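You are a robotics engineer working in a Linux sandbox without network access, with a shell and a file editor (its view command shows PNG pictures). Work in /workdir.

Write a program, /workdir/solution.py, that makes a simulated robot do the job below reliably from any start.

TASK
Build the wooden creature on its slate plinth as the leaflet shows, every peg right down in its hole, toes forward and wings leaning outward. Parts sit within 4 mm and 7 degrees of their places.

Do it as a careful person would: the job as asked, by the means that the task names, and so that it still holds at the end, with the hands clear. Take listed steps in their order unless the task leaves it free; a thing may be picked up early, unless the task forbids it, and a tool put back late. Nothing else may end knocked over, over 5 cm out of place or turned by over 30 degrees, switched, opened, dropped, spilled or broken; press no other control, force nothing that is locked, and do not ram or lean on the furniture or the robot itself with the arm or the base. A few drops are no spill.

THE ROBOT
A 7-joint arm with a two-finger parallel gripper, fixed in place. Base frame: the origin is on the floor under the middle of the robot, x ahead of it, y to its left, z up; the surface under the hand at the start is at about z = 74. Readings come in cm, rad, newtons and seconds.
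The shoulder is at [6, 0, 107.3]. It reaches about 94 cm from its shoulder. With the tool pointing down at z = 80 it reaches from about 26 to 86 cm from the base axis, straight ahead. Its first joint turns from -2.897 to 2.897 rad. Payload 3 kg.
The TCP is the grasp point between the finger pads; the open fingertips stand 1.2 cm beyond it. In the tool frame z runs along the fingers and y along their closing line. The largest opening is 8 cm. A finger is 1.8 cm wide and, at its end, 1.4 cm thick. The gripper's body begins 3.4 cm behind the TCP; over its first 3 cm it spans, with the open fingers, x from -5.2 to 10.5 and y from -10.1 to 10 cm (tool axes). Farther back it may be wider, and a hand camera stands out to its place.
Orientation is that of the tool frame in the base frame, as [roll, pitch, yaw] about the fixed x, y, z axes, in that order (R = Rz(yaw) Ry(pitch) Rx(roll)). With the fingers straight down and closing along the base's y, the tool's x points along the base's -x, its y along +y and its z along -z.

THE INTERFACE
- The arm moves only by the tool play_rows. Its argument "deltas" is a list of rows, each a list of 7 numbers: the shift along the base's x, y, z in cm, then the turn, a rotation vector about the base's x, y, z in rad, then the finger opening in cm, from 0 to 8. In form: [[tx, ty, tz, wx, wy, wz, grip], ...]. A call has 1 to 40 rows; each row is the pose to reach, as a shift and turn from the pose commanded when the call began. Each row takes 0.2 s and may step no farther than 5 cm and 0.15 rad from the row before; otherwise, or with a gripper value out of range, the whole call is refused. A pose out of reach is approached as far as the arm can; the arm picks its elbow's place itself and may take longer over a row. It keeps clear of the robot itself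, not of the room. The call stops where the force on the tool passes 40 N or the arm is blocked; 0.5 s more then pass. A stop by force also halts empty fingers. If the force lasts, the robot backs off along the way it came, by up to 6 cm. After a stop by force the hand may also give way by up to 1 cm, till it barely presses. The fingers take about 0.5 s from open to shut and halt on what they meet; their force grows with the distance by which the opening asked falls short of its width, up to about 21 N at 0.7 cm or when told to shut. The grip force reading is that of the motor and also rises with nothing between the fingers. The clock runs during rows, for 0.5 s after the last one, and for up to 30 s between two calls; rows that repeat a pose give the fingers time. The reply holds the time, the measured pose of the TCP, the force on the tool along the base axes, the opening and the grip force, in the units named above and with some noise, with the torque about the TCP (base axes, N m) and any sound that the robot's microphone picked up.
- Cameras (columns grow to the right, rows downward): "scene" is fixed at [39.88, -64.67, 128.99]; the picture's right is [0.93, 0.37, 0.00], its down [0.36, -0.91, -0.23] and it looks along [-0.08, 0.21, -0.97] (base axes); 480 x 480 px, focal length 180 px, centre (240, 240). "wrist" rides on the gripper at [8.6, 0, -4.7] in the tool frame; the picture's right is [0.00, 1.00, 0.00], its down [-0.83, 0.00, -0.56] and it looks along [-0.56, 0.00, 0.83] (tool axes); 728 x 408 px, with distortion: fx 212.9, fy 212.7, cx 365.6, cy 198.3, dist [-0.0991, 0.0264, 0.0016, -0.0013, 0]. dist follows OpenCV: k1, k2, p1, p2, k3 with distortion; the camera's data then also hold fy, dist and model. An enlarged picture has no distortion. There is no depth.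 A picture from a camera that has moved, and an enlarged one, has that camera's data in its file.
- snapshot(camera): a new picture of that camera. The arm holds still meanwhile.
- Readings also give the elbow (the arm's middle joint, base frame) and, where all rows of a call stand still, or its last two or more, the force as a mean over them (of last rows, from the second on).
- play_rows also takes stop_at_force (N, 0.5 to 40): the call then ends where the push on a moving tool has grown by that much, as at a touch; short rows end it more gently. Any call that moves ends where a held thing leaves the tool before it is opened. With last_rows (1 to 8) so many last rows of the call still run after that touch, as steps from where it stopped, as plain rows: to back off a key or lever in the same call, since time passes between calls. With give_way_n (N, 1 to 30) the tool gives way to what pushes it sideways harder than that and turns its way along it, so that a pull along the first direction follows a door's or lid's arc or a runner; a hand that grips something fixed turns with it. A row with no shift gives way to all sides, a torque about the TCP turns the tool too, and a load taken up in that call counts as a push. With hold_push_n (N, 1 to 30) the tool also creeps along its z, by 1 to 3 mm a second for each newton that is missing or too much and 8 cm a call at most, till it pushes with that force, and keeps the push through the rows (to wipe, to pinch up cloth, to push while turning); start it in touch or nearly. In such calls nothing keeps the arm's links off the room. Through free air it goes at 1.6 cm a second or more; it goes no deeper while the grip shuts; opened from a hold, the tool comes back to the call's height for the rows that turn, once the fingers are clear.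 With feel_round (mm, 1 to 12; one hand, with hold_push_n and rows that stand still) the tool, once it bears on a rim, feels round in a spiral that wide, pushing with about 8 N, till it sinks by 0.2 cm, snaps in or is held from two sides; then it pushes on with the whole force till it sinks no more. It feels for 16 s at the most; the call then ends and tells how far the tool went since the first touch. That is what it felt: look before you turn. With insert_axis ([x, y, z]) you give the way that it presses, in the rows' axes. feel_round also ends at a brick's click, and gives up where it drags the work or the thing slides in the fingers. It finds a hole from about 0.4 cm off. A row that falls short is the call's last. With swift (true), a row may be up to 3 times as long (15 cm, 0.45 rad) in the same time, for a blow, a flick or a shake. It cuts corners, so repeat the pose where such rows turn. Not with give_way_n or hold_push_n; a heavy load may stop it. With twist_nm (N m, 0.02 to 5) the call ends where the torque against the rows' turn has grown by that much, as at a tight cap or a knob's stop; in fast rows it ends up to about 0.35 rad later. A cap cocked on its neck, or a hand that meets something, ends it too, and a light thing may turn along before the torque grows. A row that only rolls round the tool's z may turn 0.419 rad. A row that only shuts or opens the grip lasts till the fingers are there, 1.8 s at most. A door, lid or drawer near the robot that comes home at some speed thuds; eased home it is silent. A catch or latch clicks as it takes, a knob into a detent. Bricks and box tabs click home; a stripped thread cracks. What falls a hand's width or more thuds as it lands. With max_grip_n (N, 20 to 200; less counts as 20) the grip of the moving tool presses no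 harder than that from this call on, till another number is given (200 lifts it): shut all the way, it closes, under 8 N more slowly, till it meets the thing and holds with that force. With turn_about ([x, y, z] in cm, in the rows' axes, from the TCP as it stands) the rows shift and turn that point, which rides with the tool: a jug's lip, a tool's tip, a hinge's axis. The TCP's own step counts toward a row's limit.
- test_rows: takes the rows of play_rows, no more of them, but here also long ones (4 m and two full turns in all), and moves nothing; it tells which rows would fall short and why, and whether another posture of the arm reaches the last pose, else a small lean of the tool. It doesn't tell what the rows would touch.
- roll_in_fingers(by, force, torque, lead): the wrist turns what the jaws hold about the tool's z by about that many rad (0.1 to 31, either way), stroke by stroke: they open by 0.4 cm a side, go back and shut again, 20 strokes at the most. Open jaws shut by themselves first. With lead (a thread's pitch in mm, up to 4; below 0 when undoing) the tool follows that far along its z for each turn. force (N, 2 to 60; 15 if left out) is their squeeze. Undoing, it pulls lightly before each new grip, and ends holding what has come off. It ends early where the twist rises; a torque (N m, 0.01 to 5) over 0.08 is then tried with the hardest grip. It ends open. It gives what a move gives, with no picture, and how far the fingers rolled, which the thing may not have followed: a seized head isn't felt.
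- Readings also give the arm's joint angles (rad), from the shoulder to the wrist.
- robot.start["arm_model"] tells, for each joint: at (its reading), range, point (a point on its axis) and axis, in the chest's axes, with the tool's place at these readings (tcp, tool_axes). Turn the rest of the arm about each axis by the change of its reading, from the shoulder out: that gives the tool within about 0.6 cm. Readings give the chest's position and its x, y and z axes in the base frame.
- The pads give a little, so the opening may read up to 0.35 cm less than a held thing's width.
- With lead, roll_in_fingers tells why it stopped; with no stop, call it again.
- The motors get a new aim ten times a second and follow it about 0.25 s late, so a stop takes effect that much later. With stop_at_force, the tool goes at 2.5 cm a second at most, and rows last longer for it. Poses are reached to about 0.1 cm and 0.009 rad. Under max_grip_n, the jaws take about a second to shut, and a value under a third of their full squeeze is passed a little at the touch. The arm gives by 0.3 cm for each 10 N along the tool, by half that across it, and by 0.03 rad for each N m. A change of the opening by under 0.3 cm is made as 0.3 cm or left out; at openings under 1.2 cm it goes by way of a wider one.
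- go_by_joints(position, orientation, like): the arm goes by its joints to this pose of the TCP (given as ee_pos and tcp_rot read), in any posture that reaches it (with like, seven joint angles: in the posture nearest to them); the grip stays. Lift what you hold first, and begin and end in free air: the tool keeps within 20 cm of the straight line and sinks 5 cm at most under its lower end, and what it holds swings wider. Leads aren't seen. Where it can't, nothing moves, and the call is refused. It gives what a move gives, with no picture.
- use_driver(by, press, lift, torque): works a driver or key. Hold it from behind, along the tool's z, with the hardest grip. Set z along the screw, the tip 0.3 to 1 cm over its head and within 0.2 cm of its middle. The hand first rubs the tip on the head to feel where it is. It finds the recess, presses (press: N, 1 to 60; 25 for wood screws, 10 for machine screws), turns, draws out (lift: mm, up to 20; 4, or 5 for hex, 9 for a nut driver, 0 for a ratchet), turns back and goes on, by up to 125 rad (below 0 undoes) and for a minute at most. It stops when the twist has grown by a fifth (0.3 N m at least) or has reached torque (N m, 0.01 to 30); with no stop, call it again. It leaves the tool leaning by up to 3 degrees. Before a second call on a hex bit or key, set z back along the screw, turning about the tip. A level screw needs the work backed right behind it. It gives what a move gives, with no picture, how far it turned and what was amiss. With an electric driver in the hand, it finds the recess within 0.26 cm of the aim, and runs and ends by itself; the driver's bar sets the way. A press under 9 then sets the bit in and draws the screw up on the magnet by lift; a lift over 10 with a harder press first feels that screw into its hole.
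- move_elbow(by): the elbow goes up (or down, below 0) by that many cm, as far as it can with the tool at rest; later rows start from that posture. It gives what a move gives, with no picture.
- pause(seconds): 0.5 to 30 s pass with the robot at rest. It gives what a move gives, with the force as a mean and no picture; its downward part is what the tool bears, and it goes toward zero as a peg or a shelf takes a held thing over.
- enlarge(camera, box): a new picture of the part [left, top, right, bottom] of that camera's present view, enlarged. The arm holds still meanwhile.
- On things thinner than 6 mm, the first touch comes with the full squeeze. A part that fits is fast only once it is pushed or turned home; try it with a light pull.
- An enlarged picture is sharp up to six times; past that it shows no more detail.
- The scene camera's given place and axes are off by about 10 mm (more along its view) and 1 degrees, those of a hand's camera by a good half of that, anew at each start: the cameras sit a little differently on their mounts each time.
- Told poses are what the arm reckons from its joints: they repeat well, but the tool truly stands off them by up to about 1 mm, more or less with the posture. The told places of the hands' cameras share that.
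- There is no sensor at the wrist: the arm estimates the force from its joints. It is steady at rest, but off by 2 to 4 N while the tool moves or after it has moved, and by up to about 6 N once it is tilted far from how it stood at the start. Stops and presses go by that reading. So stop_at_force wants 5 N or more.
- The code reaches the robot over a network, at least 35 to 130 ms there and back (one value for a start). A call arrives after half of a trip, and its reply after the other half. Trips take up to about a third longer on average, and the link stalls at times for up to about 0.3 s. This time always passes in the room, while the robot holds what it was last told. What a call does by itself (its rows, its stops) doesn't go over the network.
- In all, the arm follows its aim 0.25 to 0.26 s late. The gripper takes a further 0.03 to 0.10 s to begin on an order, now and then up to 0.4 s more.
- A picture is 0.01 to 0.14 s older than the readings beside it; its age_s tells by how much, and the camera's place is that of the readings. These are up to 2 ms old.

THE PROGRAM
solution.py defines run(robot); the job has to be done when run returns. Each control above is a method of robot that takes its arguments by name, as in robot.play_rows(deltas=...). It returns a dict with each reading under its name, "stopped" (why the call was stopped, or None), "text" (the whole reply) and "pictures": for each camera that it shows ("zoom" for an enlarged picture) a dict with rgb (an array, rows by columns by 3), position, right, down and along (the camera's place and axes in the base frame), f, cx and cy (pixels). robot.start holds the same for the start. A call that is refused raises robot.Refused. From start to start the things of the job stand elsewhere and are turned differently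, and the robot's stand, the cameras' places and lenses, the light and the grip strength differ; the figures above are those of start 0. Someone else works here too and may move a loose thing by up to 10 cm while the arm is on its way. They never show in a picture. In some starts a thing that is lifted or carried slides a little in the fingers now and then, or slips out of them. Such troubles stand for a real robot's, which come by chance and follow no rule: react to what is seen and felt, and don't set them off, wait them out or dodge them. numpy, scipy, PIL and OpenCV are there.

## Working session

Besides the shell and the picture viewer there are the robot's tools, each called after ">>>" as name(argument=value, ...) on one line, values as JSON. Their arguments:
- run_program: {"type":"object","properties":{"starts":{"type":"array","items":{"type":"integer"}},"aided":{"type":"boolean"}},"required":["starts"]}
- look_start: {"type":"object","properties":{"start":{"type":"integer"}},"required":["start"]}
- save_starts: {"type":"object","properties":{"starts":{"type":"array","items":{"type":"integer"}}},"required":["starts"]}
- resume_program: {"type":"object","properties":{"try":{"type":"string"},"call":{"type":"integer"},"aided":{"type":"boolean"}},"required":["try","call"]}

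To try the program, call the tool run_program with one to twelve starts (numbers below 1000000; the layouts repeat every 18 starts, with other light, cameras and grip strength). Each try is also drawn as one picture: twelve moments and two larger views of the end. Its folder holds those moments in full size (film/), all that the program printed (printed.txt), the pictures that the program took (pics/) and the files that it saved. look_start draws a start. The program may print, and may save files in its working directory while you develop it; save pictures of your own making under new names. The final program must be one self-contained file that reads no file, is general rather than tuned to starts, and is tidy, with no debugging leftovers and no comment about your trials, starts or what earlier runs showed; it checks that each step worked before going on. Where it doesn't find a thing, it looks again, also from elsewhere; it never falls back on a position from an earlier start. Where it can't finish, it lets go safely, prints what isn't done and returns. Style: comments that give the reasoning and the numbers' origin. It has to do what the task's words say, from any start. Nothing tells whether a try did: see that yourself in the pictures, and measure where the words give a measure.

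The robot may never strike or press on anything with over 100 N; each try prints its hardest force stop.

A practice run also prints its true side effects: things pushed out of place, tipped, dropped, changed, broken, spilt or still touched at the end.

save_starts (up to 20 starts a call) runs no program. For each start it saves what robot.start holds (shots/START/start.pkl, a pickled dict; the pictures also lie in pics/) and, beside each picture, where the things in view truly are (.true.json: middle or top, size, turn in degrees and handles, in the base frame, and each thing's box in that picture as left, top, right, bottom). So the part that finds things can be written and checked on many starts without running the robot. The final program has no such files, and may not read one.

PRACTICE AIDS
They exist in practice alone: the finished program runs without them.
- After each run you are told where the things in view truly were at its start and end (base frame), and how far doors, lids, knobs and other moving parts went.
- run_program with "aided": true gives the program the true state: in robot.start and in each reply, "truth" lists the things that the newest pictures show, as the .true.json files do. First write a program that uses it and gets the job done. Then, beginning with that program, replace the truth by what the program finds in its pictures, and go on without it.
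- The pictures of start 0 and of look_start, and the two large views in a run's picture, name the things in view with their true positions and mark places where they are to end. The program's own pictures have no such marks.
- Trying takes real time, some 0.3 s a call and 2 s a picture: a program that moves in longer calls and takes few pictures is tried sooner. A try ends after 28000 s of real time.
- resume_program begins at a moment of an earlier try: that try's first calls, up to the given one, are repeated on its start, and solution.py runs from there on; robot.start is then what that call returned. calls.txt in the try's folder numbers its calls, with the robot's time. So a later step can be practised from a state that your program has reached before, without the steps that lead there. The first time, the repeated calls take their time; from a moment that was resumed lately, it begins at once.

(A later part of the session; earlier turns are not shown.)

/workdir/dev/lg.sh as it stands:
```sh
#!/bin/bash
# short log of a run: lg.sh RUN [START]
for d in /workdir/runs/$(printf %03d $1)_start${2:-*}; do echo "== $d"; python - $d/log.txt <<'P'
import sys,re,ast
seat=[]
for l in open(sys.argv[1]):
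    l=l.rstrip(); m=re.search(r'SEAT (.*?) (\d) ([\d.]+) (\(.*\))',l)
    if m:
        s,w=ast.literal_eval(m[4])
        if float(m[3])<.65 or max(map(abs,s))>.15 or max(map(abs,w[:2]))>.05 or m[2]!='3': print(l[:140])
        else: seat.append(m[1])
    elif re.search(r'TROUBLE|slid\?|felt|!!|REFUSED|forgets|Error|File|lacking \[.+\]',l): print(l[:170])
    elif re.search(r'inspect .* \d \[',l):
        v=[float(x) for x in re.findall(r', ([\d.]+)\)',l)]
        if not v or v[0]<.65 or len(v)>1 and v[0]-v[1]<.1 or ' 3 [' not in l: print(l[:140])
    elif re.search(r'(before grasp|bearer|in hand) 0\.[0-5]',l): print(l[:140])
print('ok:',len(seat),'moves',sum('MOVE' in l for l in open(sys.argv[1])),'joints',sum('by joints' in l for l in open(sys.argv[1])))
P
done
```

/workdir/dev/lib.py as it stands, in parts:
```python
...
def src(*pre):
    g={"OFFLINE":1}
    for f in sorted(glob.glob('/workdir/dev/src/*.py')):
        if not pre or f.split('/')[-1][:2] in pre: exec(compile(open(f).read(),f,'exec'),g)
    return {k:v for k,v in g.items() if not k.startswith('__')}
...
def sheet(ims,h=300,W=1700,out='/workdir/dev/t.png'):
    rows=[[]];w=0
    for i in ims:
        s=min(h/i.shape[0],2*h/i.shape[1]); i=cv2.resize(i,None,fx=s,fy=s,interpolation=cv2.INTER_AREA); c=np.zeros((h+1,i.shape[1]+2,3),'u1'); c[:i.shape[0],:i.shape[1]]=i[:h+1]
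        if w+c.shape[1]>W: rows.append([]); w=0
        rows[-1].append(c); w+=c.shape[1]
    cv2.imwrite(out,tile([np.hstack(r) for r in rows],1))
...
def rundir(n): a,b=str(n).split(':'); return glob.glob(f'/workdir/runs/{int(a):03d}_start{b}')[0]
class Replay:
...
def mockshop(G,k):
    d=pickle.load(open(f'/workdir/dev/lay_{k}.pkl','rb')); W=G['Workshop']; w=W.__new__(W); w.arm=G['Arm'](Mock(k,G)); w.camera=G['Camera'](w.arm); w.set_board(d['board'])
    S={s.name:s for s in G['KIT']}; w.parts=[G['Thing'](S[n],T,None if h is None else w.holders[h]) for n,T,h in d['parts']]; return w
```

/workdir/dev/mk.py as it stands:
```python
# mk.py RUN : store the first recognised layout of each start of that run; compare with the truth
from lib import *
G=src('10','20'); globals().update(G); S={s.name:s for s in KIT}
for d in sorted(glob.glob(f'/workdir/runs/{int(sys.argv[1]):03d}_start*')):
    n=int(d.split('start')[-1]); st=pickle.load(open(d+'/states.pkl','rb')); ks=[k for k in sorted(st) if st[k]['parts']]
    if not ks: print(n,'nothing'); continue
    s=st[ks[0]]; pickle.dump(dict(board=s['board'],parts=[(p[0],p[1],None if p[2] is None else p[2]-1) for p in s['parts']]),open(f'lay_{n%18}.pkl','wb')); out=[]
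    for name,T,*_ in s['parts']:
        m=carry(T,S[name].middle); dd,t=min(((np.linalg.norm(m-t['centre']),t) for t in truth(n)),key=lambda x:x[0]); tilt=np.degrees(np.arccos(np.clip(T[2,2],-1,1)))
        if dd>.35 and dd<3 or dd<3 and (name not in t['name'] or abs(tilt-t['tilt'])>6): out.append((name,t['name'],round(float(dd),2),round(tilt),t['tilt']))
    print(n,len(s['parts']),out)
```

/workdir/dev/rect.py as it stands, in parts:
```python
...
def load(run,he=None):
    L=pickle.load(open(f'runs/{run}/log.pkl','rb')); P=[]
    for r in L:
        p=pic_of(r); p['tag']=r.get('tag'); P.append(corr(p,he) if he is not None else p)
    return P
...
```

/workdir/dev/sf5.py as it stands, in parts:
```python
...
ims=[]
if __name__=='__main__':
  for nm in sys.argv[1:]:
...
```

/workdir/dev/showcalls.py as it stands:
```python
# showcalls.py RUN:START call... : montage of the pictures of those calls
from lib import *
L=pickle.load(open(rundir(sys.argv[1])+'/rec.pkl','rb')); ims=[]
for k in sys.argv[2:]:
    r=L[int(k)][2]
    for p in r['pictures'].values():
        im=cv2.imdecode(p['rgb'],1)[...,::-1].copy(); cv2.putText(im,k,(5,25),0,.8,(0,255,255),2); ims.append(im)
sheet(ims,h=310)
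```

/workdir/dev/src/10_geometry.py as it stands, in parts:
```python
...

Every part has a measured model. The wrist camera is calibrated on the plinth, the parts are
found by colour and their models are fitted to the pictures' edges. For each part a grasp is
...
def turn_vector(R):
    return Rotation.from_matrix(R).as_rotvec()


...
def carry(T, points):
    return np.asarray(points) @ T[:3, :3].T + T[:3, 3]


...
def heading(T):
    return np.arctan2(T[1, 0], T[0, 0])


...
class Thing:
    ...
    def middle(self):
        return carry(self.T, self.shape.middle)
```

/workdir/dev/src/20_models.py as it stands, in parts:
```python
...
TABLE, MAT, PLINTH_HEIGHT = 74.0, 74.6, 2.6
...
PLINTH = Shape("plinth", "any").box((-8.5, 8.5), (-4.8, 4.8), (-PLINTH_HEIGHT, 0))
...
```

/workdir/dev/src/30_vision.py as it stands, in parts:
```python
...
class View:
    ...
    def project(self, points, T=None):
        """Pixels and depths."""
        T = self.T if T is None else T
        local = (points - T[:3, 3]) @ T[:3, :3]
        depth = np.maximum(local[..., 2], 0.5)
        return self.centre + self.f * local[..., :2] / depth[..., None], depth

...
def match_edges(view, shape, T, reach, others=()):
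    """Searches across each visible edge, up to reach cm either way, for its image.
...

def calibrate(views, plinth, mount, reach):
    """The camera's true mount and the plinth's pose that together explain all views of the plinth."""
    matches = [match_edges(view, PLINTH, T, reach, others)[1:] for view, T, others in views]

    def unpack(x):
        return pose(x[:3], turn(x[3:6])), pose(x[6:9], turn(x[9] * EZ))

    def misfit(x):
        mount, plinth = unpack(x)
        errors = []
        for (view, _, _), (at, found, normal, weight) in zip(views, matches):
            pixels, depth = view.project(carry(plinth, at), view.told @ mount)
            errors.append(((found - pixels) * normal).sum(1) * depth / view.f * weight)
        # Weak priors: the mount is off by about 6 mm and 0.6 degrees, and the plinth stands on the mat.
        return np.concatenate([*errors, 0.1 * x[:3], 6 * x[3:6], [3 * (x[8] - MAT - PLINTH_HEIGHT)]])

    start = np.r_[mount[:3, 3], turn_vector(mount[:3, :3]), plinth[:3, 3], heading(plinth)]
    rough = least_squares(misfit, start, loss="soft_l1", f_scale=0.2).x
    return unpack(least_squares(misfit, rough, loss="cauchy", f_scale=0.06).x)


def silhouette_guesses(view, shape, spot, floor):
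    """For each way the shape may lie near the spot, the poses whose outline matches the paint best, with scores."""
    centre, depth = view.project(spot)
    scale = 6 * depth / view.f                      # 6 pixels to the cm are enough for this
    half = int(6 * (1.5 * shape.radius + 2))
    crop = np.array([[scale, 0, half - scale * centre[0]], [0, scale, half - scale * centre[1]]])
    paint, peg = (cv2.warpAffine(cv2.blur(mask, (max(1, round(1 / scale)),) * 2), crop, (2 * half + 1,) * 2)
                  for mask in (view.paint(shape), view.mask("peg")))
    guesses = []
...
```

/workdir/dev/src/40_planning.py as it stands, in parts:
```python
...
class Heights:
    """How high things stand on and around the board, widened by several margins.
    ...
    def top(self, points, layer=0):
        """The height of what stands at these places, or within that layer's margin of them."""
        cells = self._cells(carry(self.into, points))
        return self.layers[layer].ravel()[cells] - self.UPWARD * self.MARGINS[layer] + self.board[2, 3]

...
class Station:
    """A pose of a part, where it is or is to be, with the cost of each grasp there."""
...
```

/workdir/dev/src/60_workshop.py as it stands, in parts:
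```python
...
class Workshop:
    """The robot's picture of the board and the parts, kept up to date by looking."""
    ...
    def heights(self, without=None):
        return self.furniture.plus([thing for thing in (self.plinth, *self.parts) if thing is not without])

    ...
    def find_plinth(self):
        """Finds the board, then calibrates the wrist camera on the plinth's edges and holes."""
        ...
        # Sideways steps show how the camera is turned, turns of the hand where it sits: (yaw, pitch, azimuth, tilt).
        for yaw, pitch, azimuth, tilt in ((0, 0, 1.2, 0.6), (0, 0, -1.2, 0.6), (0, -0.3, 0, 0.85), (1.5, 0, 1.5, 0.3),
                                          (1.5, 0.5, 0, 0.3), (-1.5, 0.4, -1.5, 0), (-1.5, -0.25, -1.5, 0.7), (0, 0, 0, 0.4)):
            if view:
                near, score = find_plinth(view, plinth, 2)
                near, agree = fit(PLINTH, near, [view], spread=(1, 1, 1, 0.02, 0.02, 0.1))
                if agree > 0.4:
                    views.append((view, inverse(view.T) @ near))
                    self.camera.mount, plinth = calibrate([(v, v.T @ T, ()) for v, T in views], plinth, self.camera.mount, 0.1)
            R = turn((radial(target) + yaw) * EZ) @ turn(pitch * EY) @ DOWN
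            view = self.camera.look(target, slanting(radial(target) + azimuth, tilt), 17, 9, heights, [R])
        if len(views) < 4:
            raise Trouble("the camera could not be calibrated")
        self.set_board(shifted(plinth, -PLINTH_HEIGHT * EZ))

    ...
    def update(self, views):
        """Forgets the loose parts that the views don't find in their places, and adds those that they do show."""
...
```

```bash
cd /workdir/dev; python mk.py 16; ./lg.sh 16 | grep -v "^ok"; cat ../runs/016_start11/calls.txt | cut -c1-150; python showcalls.py 16:11 0 $(python - <<'E'
from lib import *
L=pickle.load(open(rundir('16:11')+'/rec.pkl','rb'))
print(*[k for k,(n,_,_) in enumerate(L) if n=='enlarge'])
E
)
```

```text
11 nothing
12 15 [('head', 'creature head', 0.32, 172, 0)]
13 15 []
14 15 []
15 15 [('front leg', 'slim front leg', 0.89, 84, 90), ('ruff', 'yellow ruff', 0.76, 4, 0)]
16 15 [('front leg', 'slim front leg', 0.55, 90, 90), ('ruff', 'yellow ruff', 0.74, 5, 0)]
17 15 []
5 15 []
6 15 []
7 15 [('ruff', 'yellow ruff', 0.81, 3, 0)]
8 15 []
9 15 []
== /workdir/runs/016_start11
  File "solution.py", line 1954, in run
  File "solution.py", line 1908, in run
  File "solution.py", line 1327, in __init__
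  File "solution.py", line 1391, in find_plinth
== /workdir/runs/016_start12
== /workdir/runs/016_start13
== /workdir/runs/016_start14
== /workdir/runs/016_start15
== /workdir/runs/016_start16
== /workdir/runs/016_start17
== /workdir/runs/016_start5
== /workdir/runs/016_start6
== /workdir/runs/016_start7
== /workdir/runs/016_start8
== /workdir/runs/016_start9
1 1.1 s test_rows
2 4.0 s play_rows
3 4.1 s enlarge
4 4.5 s test_rows
5 6.2 s play_rows
6 7.1 s move_elbow
7 7.2 s enlarge
8 7.5 s test_rows
9 12.0 s play_rows
10 12.1 s enlarge
11 12.3 s test_rows
12 14.1 s play_rows
13 14.9 s move_elbow
14 15.0 s test_rows
15 16.0 s play_rows
16 16.1 s enlarge
17 16.2 s test_rows
18 17.6 s play_rows
19 17.7 s enlarge
```

View /workdir/dev/t.png

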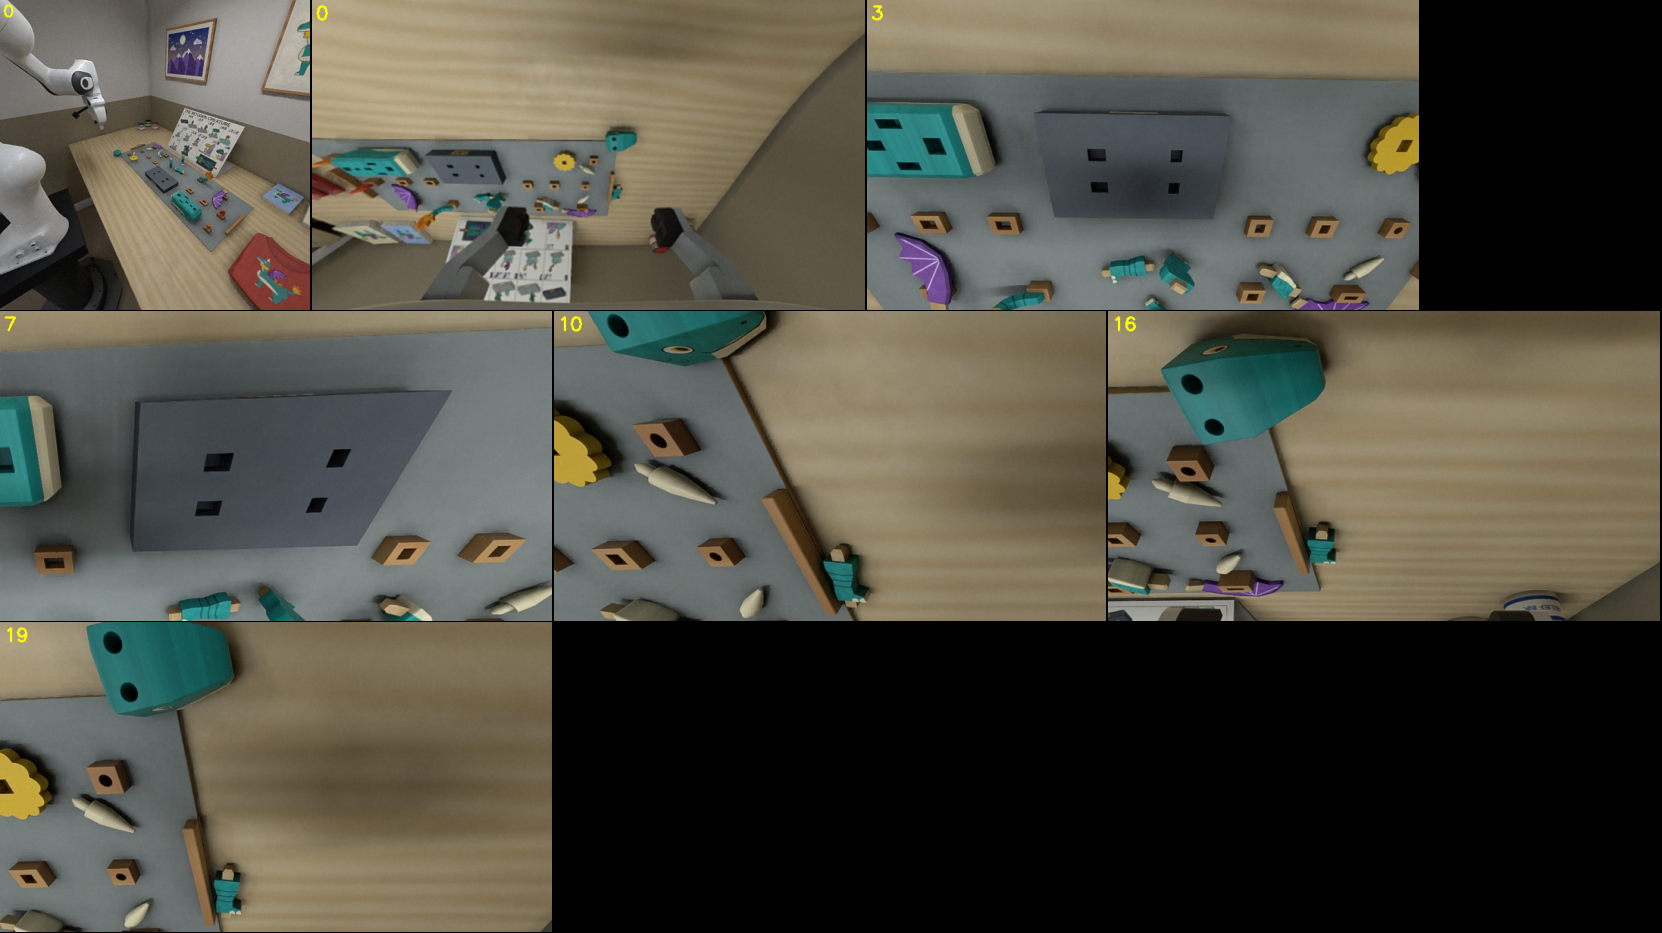

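```bash
cd /workdir/dev && cat > c11.py <<'E'
from lib import *
G=src(); globals().update(G)
import lib
g=Workshop.find_plinth.__globals__
oc,of,ofp=g['calibrate'],g['fit'],g['find_plinth']
def c(views,p,m,r):
    out=oc(views,p,m,r); print('cal',len(views),out[0][:3,3],turn_vector(out[0][:3,:3]),out[1][:3,3],heading(out[1])); return out
def f(*a,**k):
    out=of(*a,**k); print('fit',out[0][:3,3],turn_vector(out[0][:3,:3]),out[1]); return out
def fp(*a):
    out=ofp(*a); print('find',out[0][:3,3],heading(out[0]),out[1]); return out
g.update(calibrate=c,fit=f,find_plinth=fp)
try: Workshop(Replay(sys.argv[1]))
except (Done,Trouble) as e: print(repr(e))
E
python c11.py 16:11; python c11.py 16:12 | grep cal
```

```text
find [58.238 -2.686 77.2  ] 1.5531562043547265 0.44602776
find [58.137 -2.734 77.2  ] 1.5531562043547265 0.44602814
fit [58.244 -2.762 77.039] [0.019 0.012 1.555] 0.918918918918919
cal 1 [-0.    -0.021  0.032] [-0.025 -0.007 -0.004] [58.865 -2.969 77.2  ] 1.5561964339285008
[0]     elbow [-0.43 -0.43 -0.06] [0.03 0.  ] 
find [59.064 -3.022 77.2  ] 1.5561964339285008 0.45177492
fit [59.114 -2.888 76.939] [-0.021 -0.019  1.554] 0.9216417910447762
cal 2 [-42.661   3.674   2.281] [-0.013 -0.084  0.109] [ 62.56  -46.529  77.2  ] 1.418428599459782
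find [ 69.253 -55.65   77.2  ] 1.663428599459782 0.0
fit [ 69.253 -55.65   77.2  ] [0.    0.    1.663] 0.0
[0]     elbow [-0.4 -0.4 -0.1] [0.04 0.  ] 
find [ 69.253 -55.65   77.2  ] 1.663428599459782 0.0
fit [ 69.253 -55.65   77.2  ] [0.    0.    1.663] 0.0
Trouble('the camera could not be calibrated')
cal 1 [-0.    -0.004  0.006] [0.012 0.012 0.004] [57.44  -3.196 77.2  ] 1.5676942349334917
cal 2 [-0.076  1.059  0.762] [ 0.008  0.014 -0.001] [58.861 -3.291 77.2  ] 1.572105121073695
cal 3 [-0.073  0.642  0.532] [0.006 0.014 0.001] [58.432 -3.254 77.2  ] 1.5709268134145609
cal 4 [-0.453  0.701  0.836] [0.01  0.014 0.   ] [58.54  -3.656 76.958] 1.5711195082739744
cal 5 [0.214 0.595 0.72 ] [0.005 0.014 0.   ] [58.526 -2.976 77.027] 1.5710656205451718
cal 6 [0.203 0.681 0.583] [0.005 0.015 0.001] [58.538 -2.978 77.189] 1.5710962776534931
cal 7 [0.202 0.685 0.578] [0.004 0.015 0.001] [58.539 -2.976 77.195] 1.5710212438824809
cal 8 [0.201 0.681 0.576] [0.004 0.015 0.001] [58.539 -2.976 77.194] 1.5710373886959292
```

```bash
cd /workdir/dev && python - <<'E'
import re
p='src/30_vision.py'; s=open(p).read()
old=s[s.index("    def misfit(x):"):s.index("def silhouette_guesses")]
new='''    def misfit(x, scale):
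        mount, plinth = unpack(x)
        errors = []
        for (view, _), (at, found, normal, weight) in zip(views, matches):
            pixels, depth = view.project(carry(plinth, at), view.told @ mount)
            errors.append(((found - pixels) * normal).sum(1) * depth / view.f * weight)
        errors = np.concatenate(errors) / scale
        errors = scale * np.sign(errors) * np.sqrt(np.log1p(errors ** 2))       # stray matches count little
        # Weak priors: the mount is off by about 6 mm and 0.6 degrees, and the plinth stands on the mat.
        return np.r_[errors, 0.1 * x[:3], 6 * x[3:6], 3 * (x[8] - MAT - PLINTH_HEIGHT)]

    x = np.r_[mount[:3, 3], turn_vector(mount[:3, :3]), plinth[:3, 3], heading(plinth)]
    for scale in (1.0, 0.25, 0.06):
        x = least_squares(misfit, x, args=[scale]).x
    return unpack(x)


'''
s=s.replace(old,new).replace("def calibrate(views, plinth, mount, reach):","def calibrate(views, plinth, mount):")
s=s.replace('''explain all views of the plinth."""
    matches = [match_edges(view, PLINTH, T, reach, others)[1:] for view, T, others in views]''','''explain all views of the plinth.

    With each view comes the plinth's pose as fitted to it alone, in the camera's frame.
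    """
    matches = [match_edges(view, PLINTH, view.T @ T, 0.1)[1:] for view, T in views]''')
open(p,'w').write(s)
p='src/60_workshop.py'; s=open(p).read()
s=s.replace("calibrate([(v, v.T @ T, ()) for v, T in views], plinth, self.camera.mount, 0.1)","calibrate(views, plinth, self.camera.mount)")
open(p,'w').write(s)
E
sed -i 's/def c(views,p,m,r):/def c(views,p,m):/; s/oc(views,p,m,r)/oc(views,p,m)/' c11.py; python c11.py 16:11 | grep cal;  python c11.py 16:12 | grep cal
export OMP_NUM_THREADS=1 OPENBLAS_NUM_THREADS=1
(python rt2.py 0 1 2 3 4 5 6 7 > /tmp/a.txt 2>&1 &  python rt2.py 8 9 12 13 14 15 16 17 > /tmp/b.txt 2>&1; wait); grep -hv "make way\|staging took" /tmp/a.txt /tmp/b.txt | cut -c1-190
```

```text
cal 1 [-0.    -0.009  0.015] [-0.022 -0.006 -0.004] [58.801 -2.956 77.2  ] 1.5568761888455975
cal 2 [-0.635  0.103 -0.105] [-0.012  0.014 -0.022] [58.588 -3.251 77.2  ] 1.5806135043760354
cal 1 [-0.    -0.013  0.02 ] [0.01  0.01  0.007] [57.482 -3.236 77.2  ] 1.5638703310463824
cal 2 [-0.137  0.993  0.724] [ 0.008  0.014 -0.   ] [58.798 -3.347 77.2  ] 1.5715554226503086
cal 3 [-0.065  0.629  0.524] [0.006 0.014 0.001] [58.419 -3.245 77.2  ] 1.570921743938588
cal 4 [-0.374  0.913  0.732] [0.01  0.014 0.   ] [58.673 -3.584 77.167] 1.5710608136323632
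cal 5 [0.213 0.656 0.606] [0.005 0.014 0.001] [58.529 -2.975 77.155] 1.5709431763923356
cal 6 [0.204 0.681 0.582] [0.004 0.015 0.001] [58.538 -2.978 77.19 ] 1.5710941015685718
cal 7 [0.203 0.685 0.578] [0.004 0.015 0.001] [58.539 -2.976 77.195] 1.5710211534892091
cal 8 [0.202 0.68  0.576] [0.004 0.015 0.001] [58.539 -2.976 77.195] 1.5710369866119378
0   staged horn 10.8 to table
0 front leg 0 9.7 p2 g2.3 l0.8 t14/75 c0.4/1.2 holder | 2.9 p1 g0.2 l0.2 t0/0 c0.1/0.1 plinth 11s
0 front leg 0 8.5 p0 g0.7 l1.0 t2/0 c0.2/0.2 table | 4.9 p0 g0.8 l1.0 t45/45 c0.8/0.5 plinth 4s
0 tail 0 6.1 p1 g0.7 l1.3 t31/30 c1.9/0.4 body 0s
0 neck 0 NONE here 0 there 1235 0s
0 left wing 0 17.3 p3 g1.9 l0.1 t3/2 c1.0/0.4 table | 11.5 p3 g2.1 l0.1 t9/68 c1.0/1.7 holder | 4.1 p0 g0.3 l0.1 t34/34 c0.7/0.6 body 6s
0 right wing 0 NONE here 1 there 488 1s
0 horn 1 6.4 p0 g1.1 l1.0 t5/90 c0.4/1.9 head 5s
0 horn 0 6.8 p0 g1.1 l1.0 t6/90 c0.4/2.3 head 1s
1 front leg 1 8.8 p0 g0.7 l0.9 t30/60 c1.5/0.8 holder | 2.9 p1 g0.2 l0.2 t0/0 c0.1/0.1 plinth 11s
1 front leg 0 NONE here 0 there 1181 0s
1 tail 0 5.7 p0 g0.7 l0.4 t31/30 c1.9/0.4 body 0s
1 neck 0 5.1 p0 g0.5 l0.6 t24/68 c0.9/1.0 body 0s
1 left wing 0 8.2 p3 g1.9 l0.1 t6/83 c1.4/2.4 body 4s
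1 right wing 0 NONE here 0 there 964 0s
1 horn 0 6.3 p0 g1.1 l0.8 t2/90 c0.4/2.0 head 5s
1 horn 0 NONE here 0 there 322 1s
2 front leg 0 NONE here 0 there 2333 8s
2 front leg 0 5.1 p0 g0.8 l0.9 t38/53 c0.7/0.7 plinth 0s
2 tail 0 5.7 p0 g0.7 l0.4 t31/30 c1.9/0.4 body 0s
2 left wing 0 13.2 p2 g1.7 l0.8 t1/2 c1.0/0.2 table | 7.8 p3 g1.9 l0.1 t6/83 c1.0/2.4 body 5s
2 right wing 0 NONE here 4 there 1184 2s
2 horn 1 7.5 p0 g1.0 l0.7 t8/83 c2.2/1.5 head 9s
2 horn 0 6.8 p0 g1.0 l0.9 t6/83 c1.0/1.9 head 1s
3   staged left wing 14.2 to table
3 front leg 0 6.1 p0 g0.7 l1.0 t30/60 c1.2/1.3 plinth 5s
3 front leg 0 11.7 p0 g0.7 l1.0 t7/7 c0.2/0.3 table | 8.0 p0 g0.8 l1.1 t30/60 c0.4/0.8 holder | 3.0 p0 g0.4 l0.0 t2/2 c0.1/0.1 plinth 5s
3 tail 0 5.7 p0 g0.7 l0.4 t31/30 c1.9/0.4 body 0s
3 left wing 0 7.7 p3 g1.9 l0.1 t6/83 c1.0/2.3 body 4s
3 right wing 0 6.7 p3 g1.8 l1.9 t37/60 c0.8/0.8 body 0s
3 horn 0 7.1 p0 g1.0 l0.6 t4/90 c1.4/2.0 head 8s
3 horn 0 12.8 p0 g1.7 l1.2 t13/16 c1.3/0.5 table | 6.8 p0 g1.0 l0.9 t10/83 c1.0/1.9 head 4s
4 front leg 0 NONE here 0 there 2097 7s
4 front leg 0 5.5 p0 g0.7 l0.9 t45/45 c1.5/0.5 plinth 0s
4 tail 0 5.8 p0 g0.7 l0.4 t31/30 c1.9/0.4 body 0s
4 left wing 0 NONE here 0 there 1051 3s
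4 right wing 0 NONE here 12 there 488 2s
4 horn 0 5.7 p0 g1.2 l0.8 t13/75 c0.5/1.2 head 6s
4 horn 0 6.2 p0 g0.8 l0.8 t2/90 c0.6/2.0 head 1s
5   staged tail 8.5 to holder
5   staged left wing 14.3 to table
5 front leg 0 9.6 p0 g0.9 l1.1 t21/23 c0.3/0.3 table | 5.6 p0 g0.8 l0.9 t45/45 c1.4/0.6 plinth 10s
5 front leg 0 6.6 p0 g0.7 l1.0 t31/60 c1.3/1.7 plinth 0s
5 neck 0 4.6 p0 g0.5 l0.6 t33/60 c0.7/0.7 body 0s
5 left wing 0 7.8 p3 g2.0 l0.1 t6/83 c1.0/2.3 body 4s
5 right wing 0 NONE here 0 there 1081 0s
5 head 0 5.7 p0 g0.4 l0.0 t41/38 c2.4/0.4 neck 0s
5 horn 0 5.4 p0 g1.0 l0.6 t11/75 c0.4/1.2 head 6s
5 horn 0 NONE here 0 there 348 1s
6   staged tail 12.5 to holder
6 front leg 0 6.1 p0 g0.8 l0.9 t16/75 c1.1/1.4 plinth 6s
6 front leg 0 NONE here 0 there 1183 0s
6 left wing 0 NONE here 0 there 1008 3s
6 right wing 0 NONE here 0 there 1081 0s
6 horn 0 5.7 p0 g1.2 l0.8 t11/75 c0.4/1.2 head 6s
6 horn 0 7.1 p0 g1.1 l1.0 t13/90 c1.1/1.9 head 3s
/workdir/dev/rt2.py:20: RuntimeWarning: invalid value encountered in arccos
  gr=grasps_of(shape); tilt=lambda s:round(np.degrees(np.arccos(-s.tools[g][2,2])))
Traceback (most recent call last):
  File "/workdir/dev/rt2.py", line 21, in <module>
    out.append(f"{cost:.1f} p{gr.pinches[g]} g{gr.costs[g]:.1f} l{gr.levers[g]:.1f} t{tilt(here)}/{tilt(there)} c{here.costs[g]:.1f}/{there.costs[g]:.1f} {there.into.shape.name if there.into
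                                                                                      ~~~~^^^^^^
  File "/workdir/dev/rt2.py", line 20, in <lambda>
    gr=grasps_of(shape); tilt=lambda s:round(np.degrees(np.arccos(-s.tools[g][2,2])))
                                       ~~~~~^^^^^^^^^^^^^^^^^^^^^^^^^^^^^^^^^^^^^^^^^
ValueError: cannot convert float NaN to integer
8 front leg 0 12.3 p0 g0.8 l1.1 t36/38 c1.7/0.6 table | 6.7 p0 g0.9 l1.1 t53/38 c1.6/1.3 plinth 8s
8 front leg 0 8.7 p0 g0.8 l1.0 t6/7 c0.4/0.2 table | 4.8 p0 g0.7 l0.9 t45/45 c0.8/0.5 plinth 3s
8 tail 0 5.7 p0 g0.7 l0.4 t31/30 c1.9/0.4 body 0s
8 neck 0 4.7 p0 g0.6 l0.6 t37/53 c0.6/0.7 body 0s
8 left wing 0 NONE here 11 there 619 4s
8 right wing 0 NONE here 58 there 1096 1s
8 horn 0 6.1 p0 g1.0 l0.9 t13/83 c0.4/1.8 head 6s
8 horn 0 NONE here 0 there 314 1s
9   staged tail 8.4 to holder
9   staged horn 10.7 to table
9 front leg 1 9.7 p0 g0.7 l1.0 t0/0 c0.2/0.2 table | 6.1 p0 g1.1 l1.2 t53/38 c1.6/0.5 plinth 10s
9 front leg 0 NONE here 0 there 1052 0s
9 neck 0 NONE here 0 there 1278 0s
9 left wing 0 7.5 p3 g1.5 l0.3 t15/83 c1.0/2.3 body 3s
9 right wing 0 11.8 p3 g2.1 l2.1 t18/75 c0.3/2.7 holder | 3.4 p0 g0.2 l0.1 t22/22 c0.3/0.3 body 2s
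9 horn 1 6.4 p0 g1.1 l1.0 t6/90 c0.4/1.9 head 6s
9 horn 0 NONE here 0 there 346 1s
12   staged tail 8.5 to holder
12   staged head 14.6 to table
12 front leg 0 5.6 p0 g0.8 l0.9 t38/53 c1.3/0.7 plinth 8s
12 front leg 0 8.6 p0 g0.7 l1.0 t1/0 c0.2/0.2 table | 5.0 p0 g0.8 l1.0 t45/45 c0.8/0.6 plinth 4s
12 neck 0 5.8 p3 g1.0 l0.5 t22/70 c0.5/1.6 body 0s
12 left wing 0 7.9 p3 g1.9 l0.1 t5/83 c1.0/2.4 body 4s
12 right wing 0 NONE here 0 there 1116 0s
12 head 0 9.4 p2 g1.9 l1.1 t60/30 c0.9/1.2 table | 3.0 p0 g0.3 l0.1 t0/0 c0.1/0.1 neck 7s
12 horn 0 6.6 p0 g1.0 l0.9 t10/83 c1.0/1.7 head 6s
12 horn 0 6.6 p0 g1.0 l0.9 t9/83 c1.1/1.7 head 1s
13   staged tail 9.1 to holder
13 front leg 0 5.7 p0 g0.7 l1.0 t30/60 c1.2/0.9 plinth 8s
13 front leg 0 5.2 p0 g0.8 l0.9 t37/53 c1.0/0.6 plinth 0s
13 neck 0 4.7 p0 g0.6 l0.5 t23/68 c0.5/0.9 body 0s
13 left wing 0 7.9 p3 g1.9 l0.1 t16/83 c1.2/2.3 body 3s
13 right wing 0 NONE here 4 there 964 1s
13 horn 0 5.7 p0 g1.2 l0.8 t18/75 c0.5/1.2 head 6s
13 horn 0 6.9 p0 g1.0 l0.8 t13/75 c1.1/2.1 head 1s
14 front leg 1 NONE here 0 there 2110 6s
14 front leg 0 NONE here 0 there 1153 0s
14 tail 0 5.7 p0 g0.7 l0.4 t31/30 c1.9/0.4 body 0s
14 neck 0 7.2 p3 g1.0 l0.7 t53/46 c1.6/1.9 body 1s
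14 left wing 0 9.6 p3 g2.0 l0.2 t50/38 c0.9/0.6 holder | 3.5 p0 g0.4 l0.0 t16/16 c0.3/0.3 body 4s
14 right wing 0 NONE here 0 there 1046 0s
14 horn 0 5.6 p0 g1.2 l0.8 t3/75 c0.4/1.2 head 6s
14 horn 0 NONE here 0 there 334 1s
15   staged tail 11.6 to holder
15 front leg 0 8.6 p1 g0.6 l1.0 t42/45 c1.5/0.6 holder | 2.9 p1 g0.2 l0.2 t0/0 c0.1/0.1 plinth 11s
15 front leg 0 5.3 p0 g0.7 l1.0 t23/68 c0.6/1.1 plinth 0s
15 tail 0 5.8 p0 g0.7 l0.4 t30/30 c1.9/0.4 body 0s
15 left wing 0 NONE here 0 there 1035 3s
15 right wing 0 NONE here 0 there 1116 0s
15 ruff 0 4.8 p1 g1.1 l0.0 t4/0 c1.0/0.2 neck 0s
15 horn 1 6.3 p0 g1.2 l0.8 t12/75 c1.1/1.3 head 6s
15 horn 0 11.5 p0 g1.3 l1.1 t11/16 c0.4/0.5 table | 6.8 p0 g1.1 l1.0 t6/90 c0.4/2.3 head 5s
16 front leg 0 8.2 p0 g0.7 l1.0 t23/68 c0.5/1.2 holder | 2.9 p1 g0.2 l0.2 t0/0 c0.1/0.1 plinth 11s
16 front leg 0 NONE here 0 there 954 0s
16 tail 0 5.8 p0 g0.7 l0.4 t31/30 c1.9/0.4 body 0s
16 neck 0 7.7 p0 g0.5 l0.8 t8/9 c0.3/0.1 table | 4.3 p0 g0.5 l0.6 t29/60 c0.4/0.7 body 3s
16 left wing 0 9.7 p3 g1.7 l0.4 t52/38 c1.1/0.5 holder | 3.8 p0 g0.3 l0.0 t27/27 c0.6/0.4 body 4s
16 right wing 0 17.1 p3 g1.9 l0.1 t9/6 c0.1/1.0 table | 11.6 p3 g3.3 l0.1 t39/38 c1.3/0.4 holder | 4.0 p1 g0.4 l0.7 t22/22 c0.5/0.3 body 3s
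16 horn 0 6.6 p0 g1.2 l0.9 t10/83 c0.8/1.7 head 7s
16 horn 0 6.4 p0 g1.1 l1.0 t6/90 c0.4/2.0 head 1s
17   staged horn 11.5 to table
17 front leg 1 8.8 p0 g0.7 l1.0 t23/68 c1.1/1.1 holder | 2.9 p1 g0.2 l0.2 t0/0 c0.1/0.1 plinth 11s
17 front leg 0 14.3 p2 g2.2 l0.9 t7/8 c1.0/0.4 table | 8.1 p0 g0.7 l0.9 t23/68 c0.5/1.0 holder | 3.0 p0 g0.4 l0.0 t2/2 c0.1/0.1 plinth 7s
17 tail 0 5.7 p0 g0.7 l0.4 t31/30 c1.9/0.4 body 0s
17 left wing 0 10.0 p3 g1.9 l0.1 t6/83 c3.3/2.3 body 4s
17 right wing 0 NONE here 0 there 1046 0s
17 horn 1 6.0 p0 g1.0 l0.9 t7/83 c0.4/1.7 head 5s
17 horn 0 6.7 p0 g1.1 l1.0 t6/90 c0.4/2.2 head 1s
```

```bash
cd /workdir/dev && cat > tight.py <<'E'
from lib import *
G=src(); globals().update(G)
def topview(w,t,half=9,sc=12):
    H=w.heights(t); Ht=Heights(w.board,[t]); s=np.arange(-half,half,1/sc)
    P=np.stack(np.broadcast_arrays(-s[:,None],-s,0.),-1)+t.middle*[1,1,0]
    a=H.top(P)-TABLE; b=Ht.top(P)-TABLE
    im=cv2.applyColorMap(np.uint8(np.clip(a/4,0,1)*255),cv2.COLORMAP_BONE); m=b>.05
    im[m]=np.uint8(np.c_[0*b[m],np.clip(b[m]/4,0,1)*255,255+0*b[m]])
    return im
if __name__=='__main__':
  ims=[]
  for k in range(18):
    try: w=mockshop(G,k)
    except FileNotFoundError: continue
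    for t in w.parts:
        if t.into: continue
        s=Station(t.shape,t.T,w.heights(t),w.arm.kinematics); n=np.isfinite(s.costs).sum()
        if n<15 or (n<60 and 'wing' in t.shape.name):
            im=topview(w,t); r=np.linalg.norm(t.middle[:2]-[6,0])
            cv2.putText(im,f'{k} {t.shape.name} n{n} r{r:.0f}',(2,12),0,.45,(0,255,0),1); ims.append(im)
  sheet(ims,h=216,W=1760)
E
time python tight.py
```

```text
real	0m43.059s
user	0m42.351s
sys	0m0.916s
```

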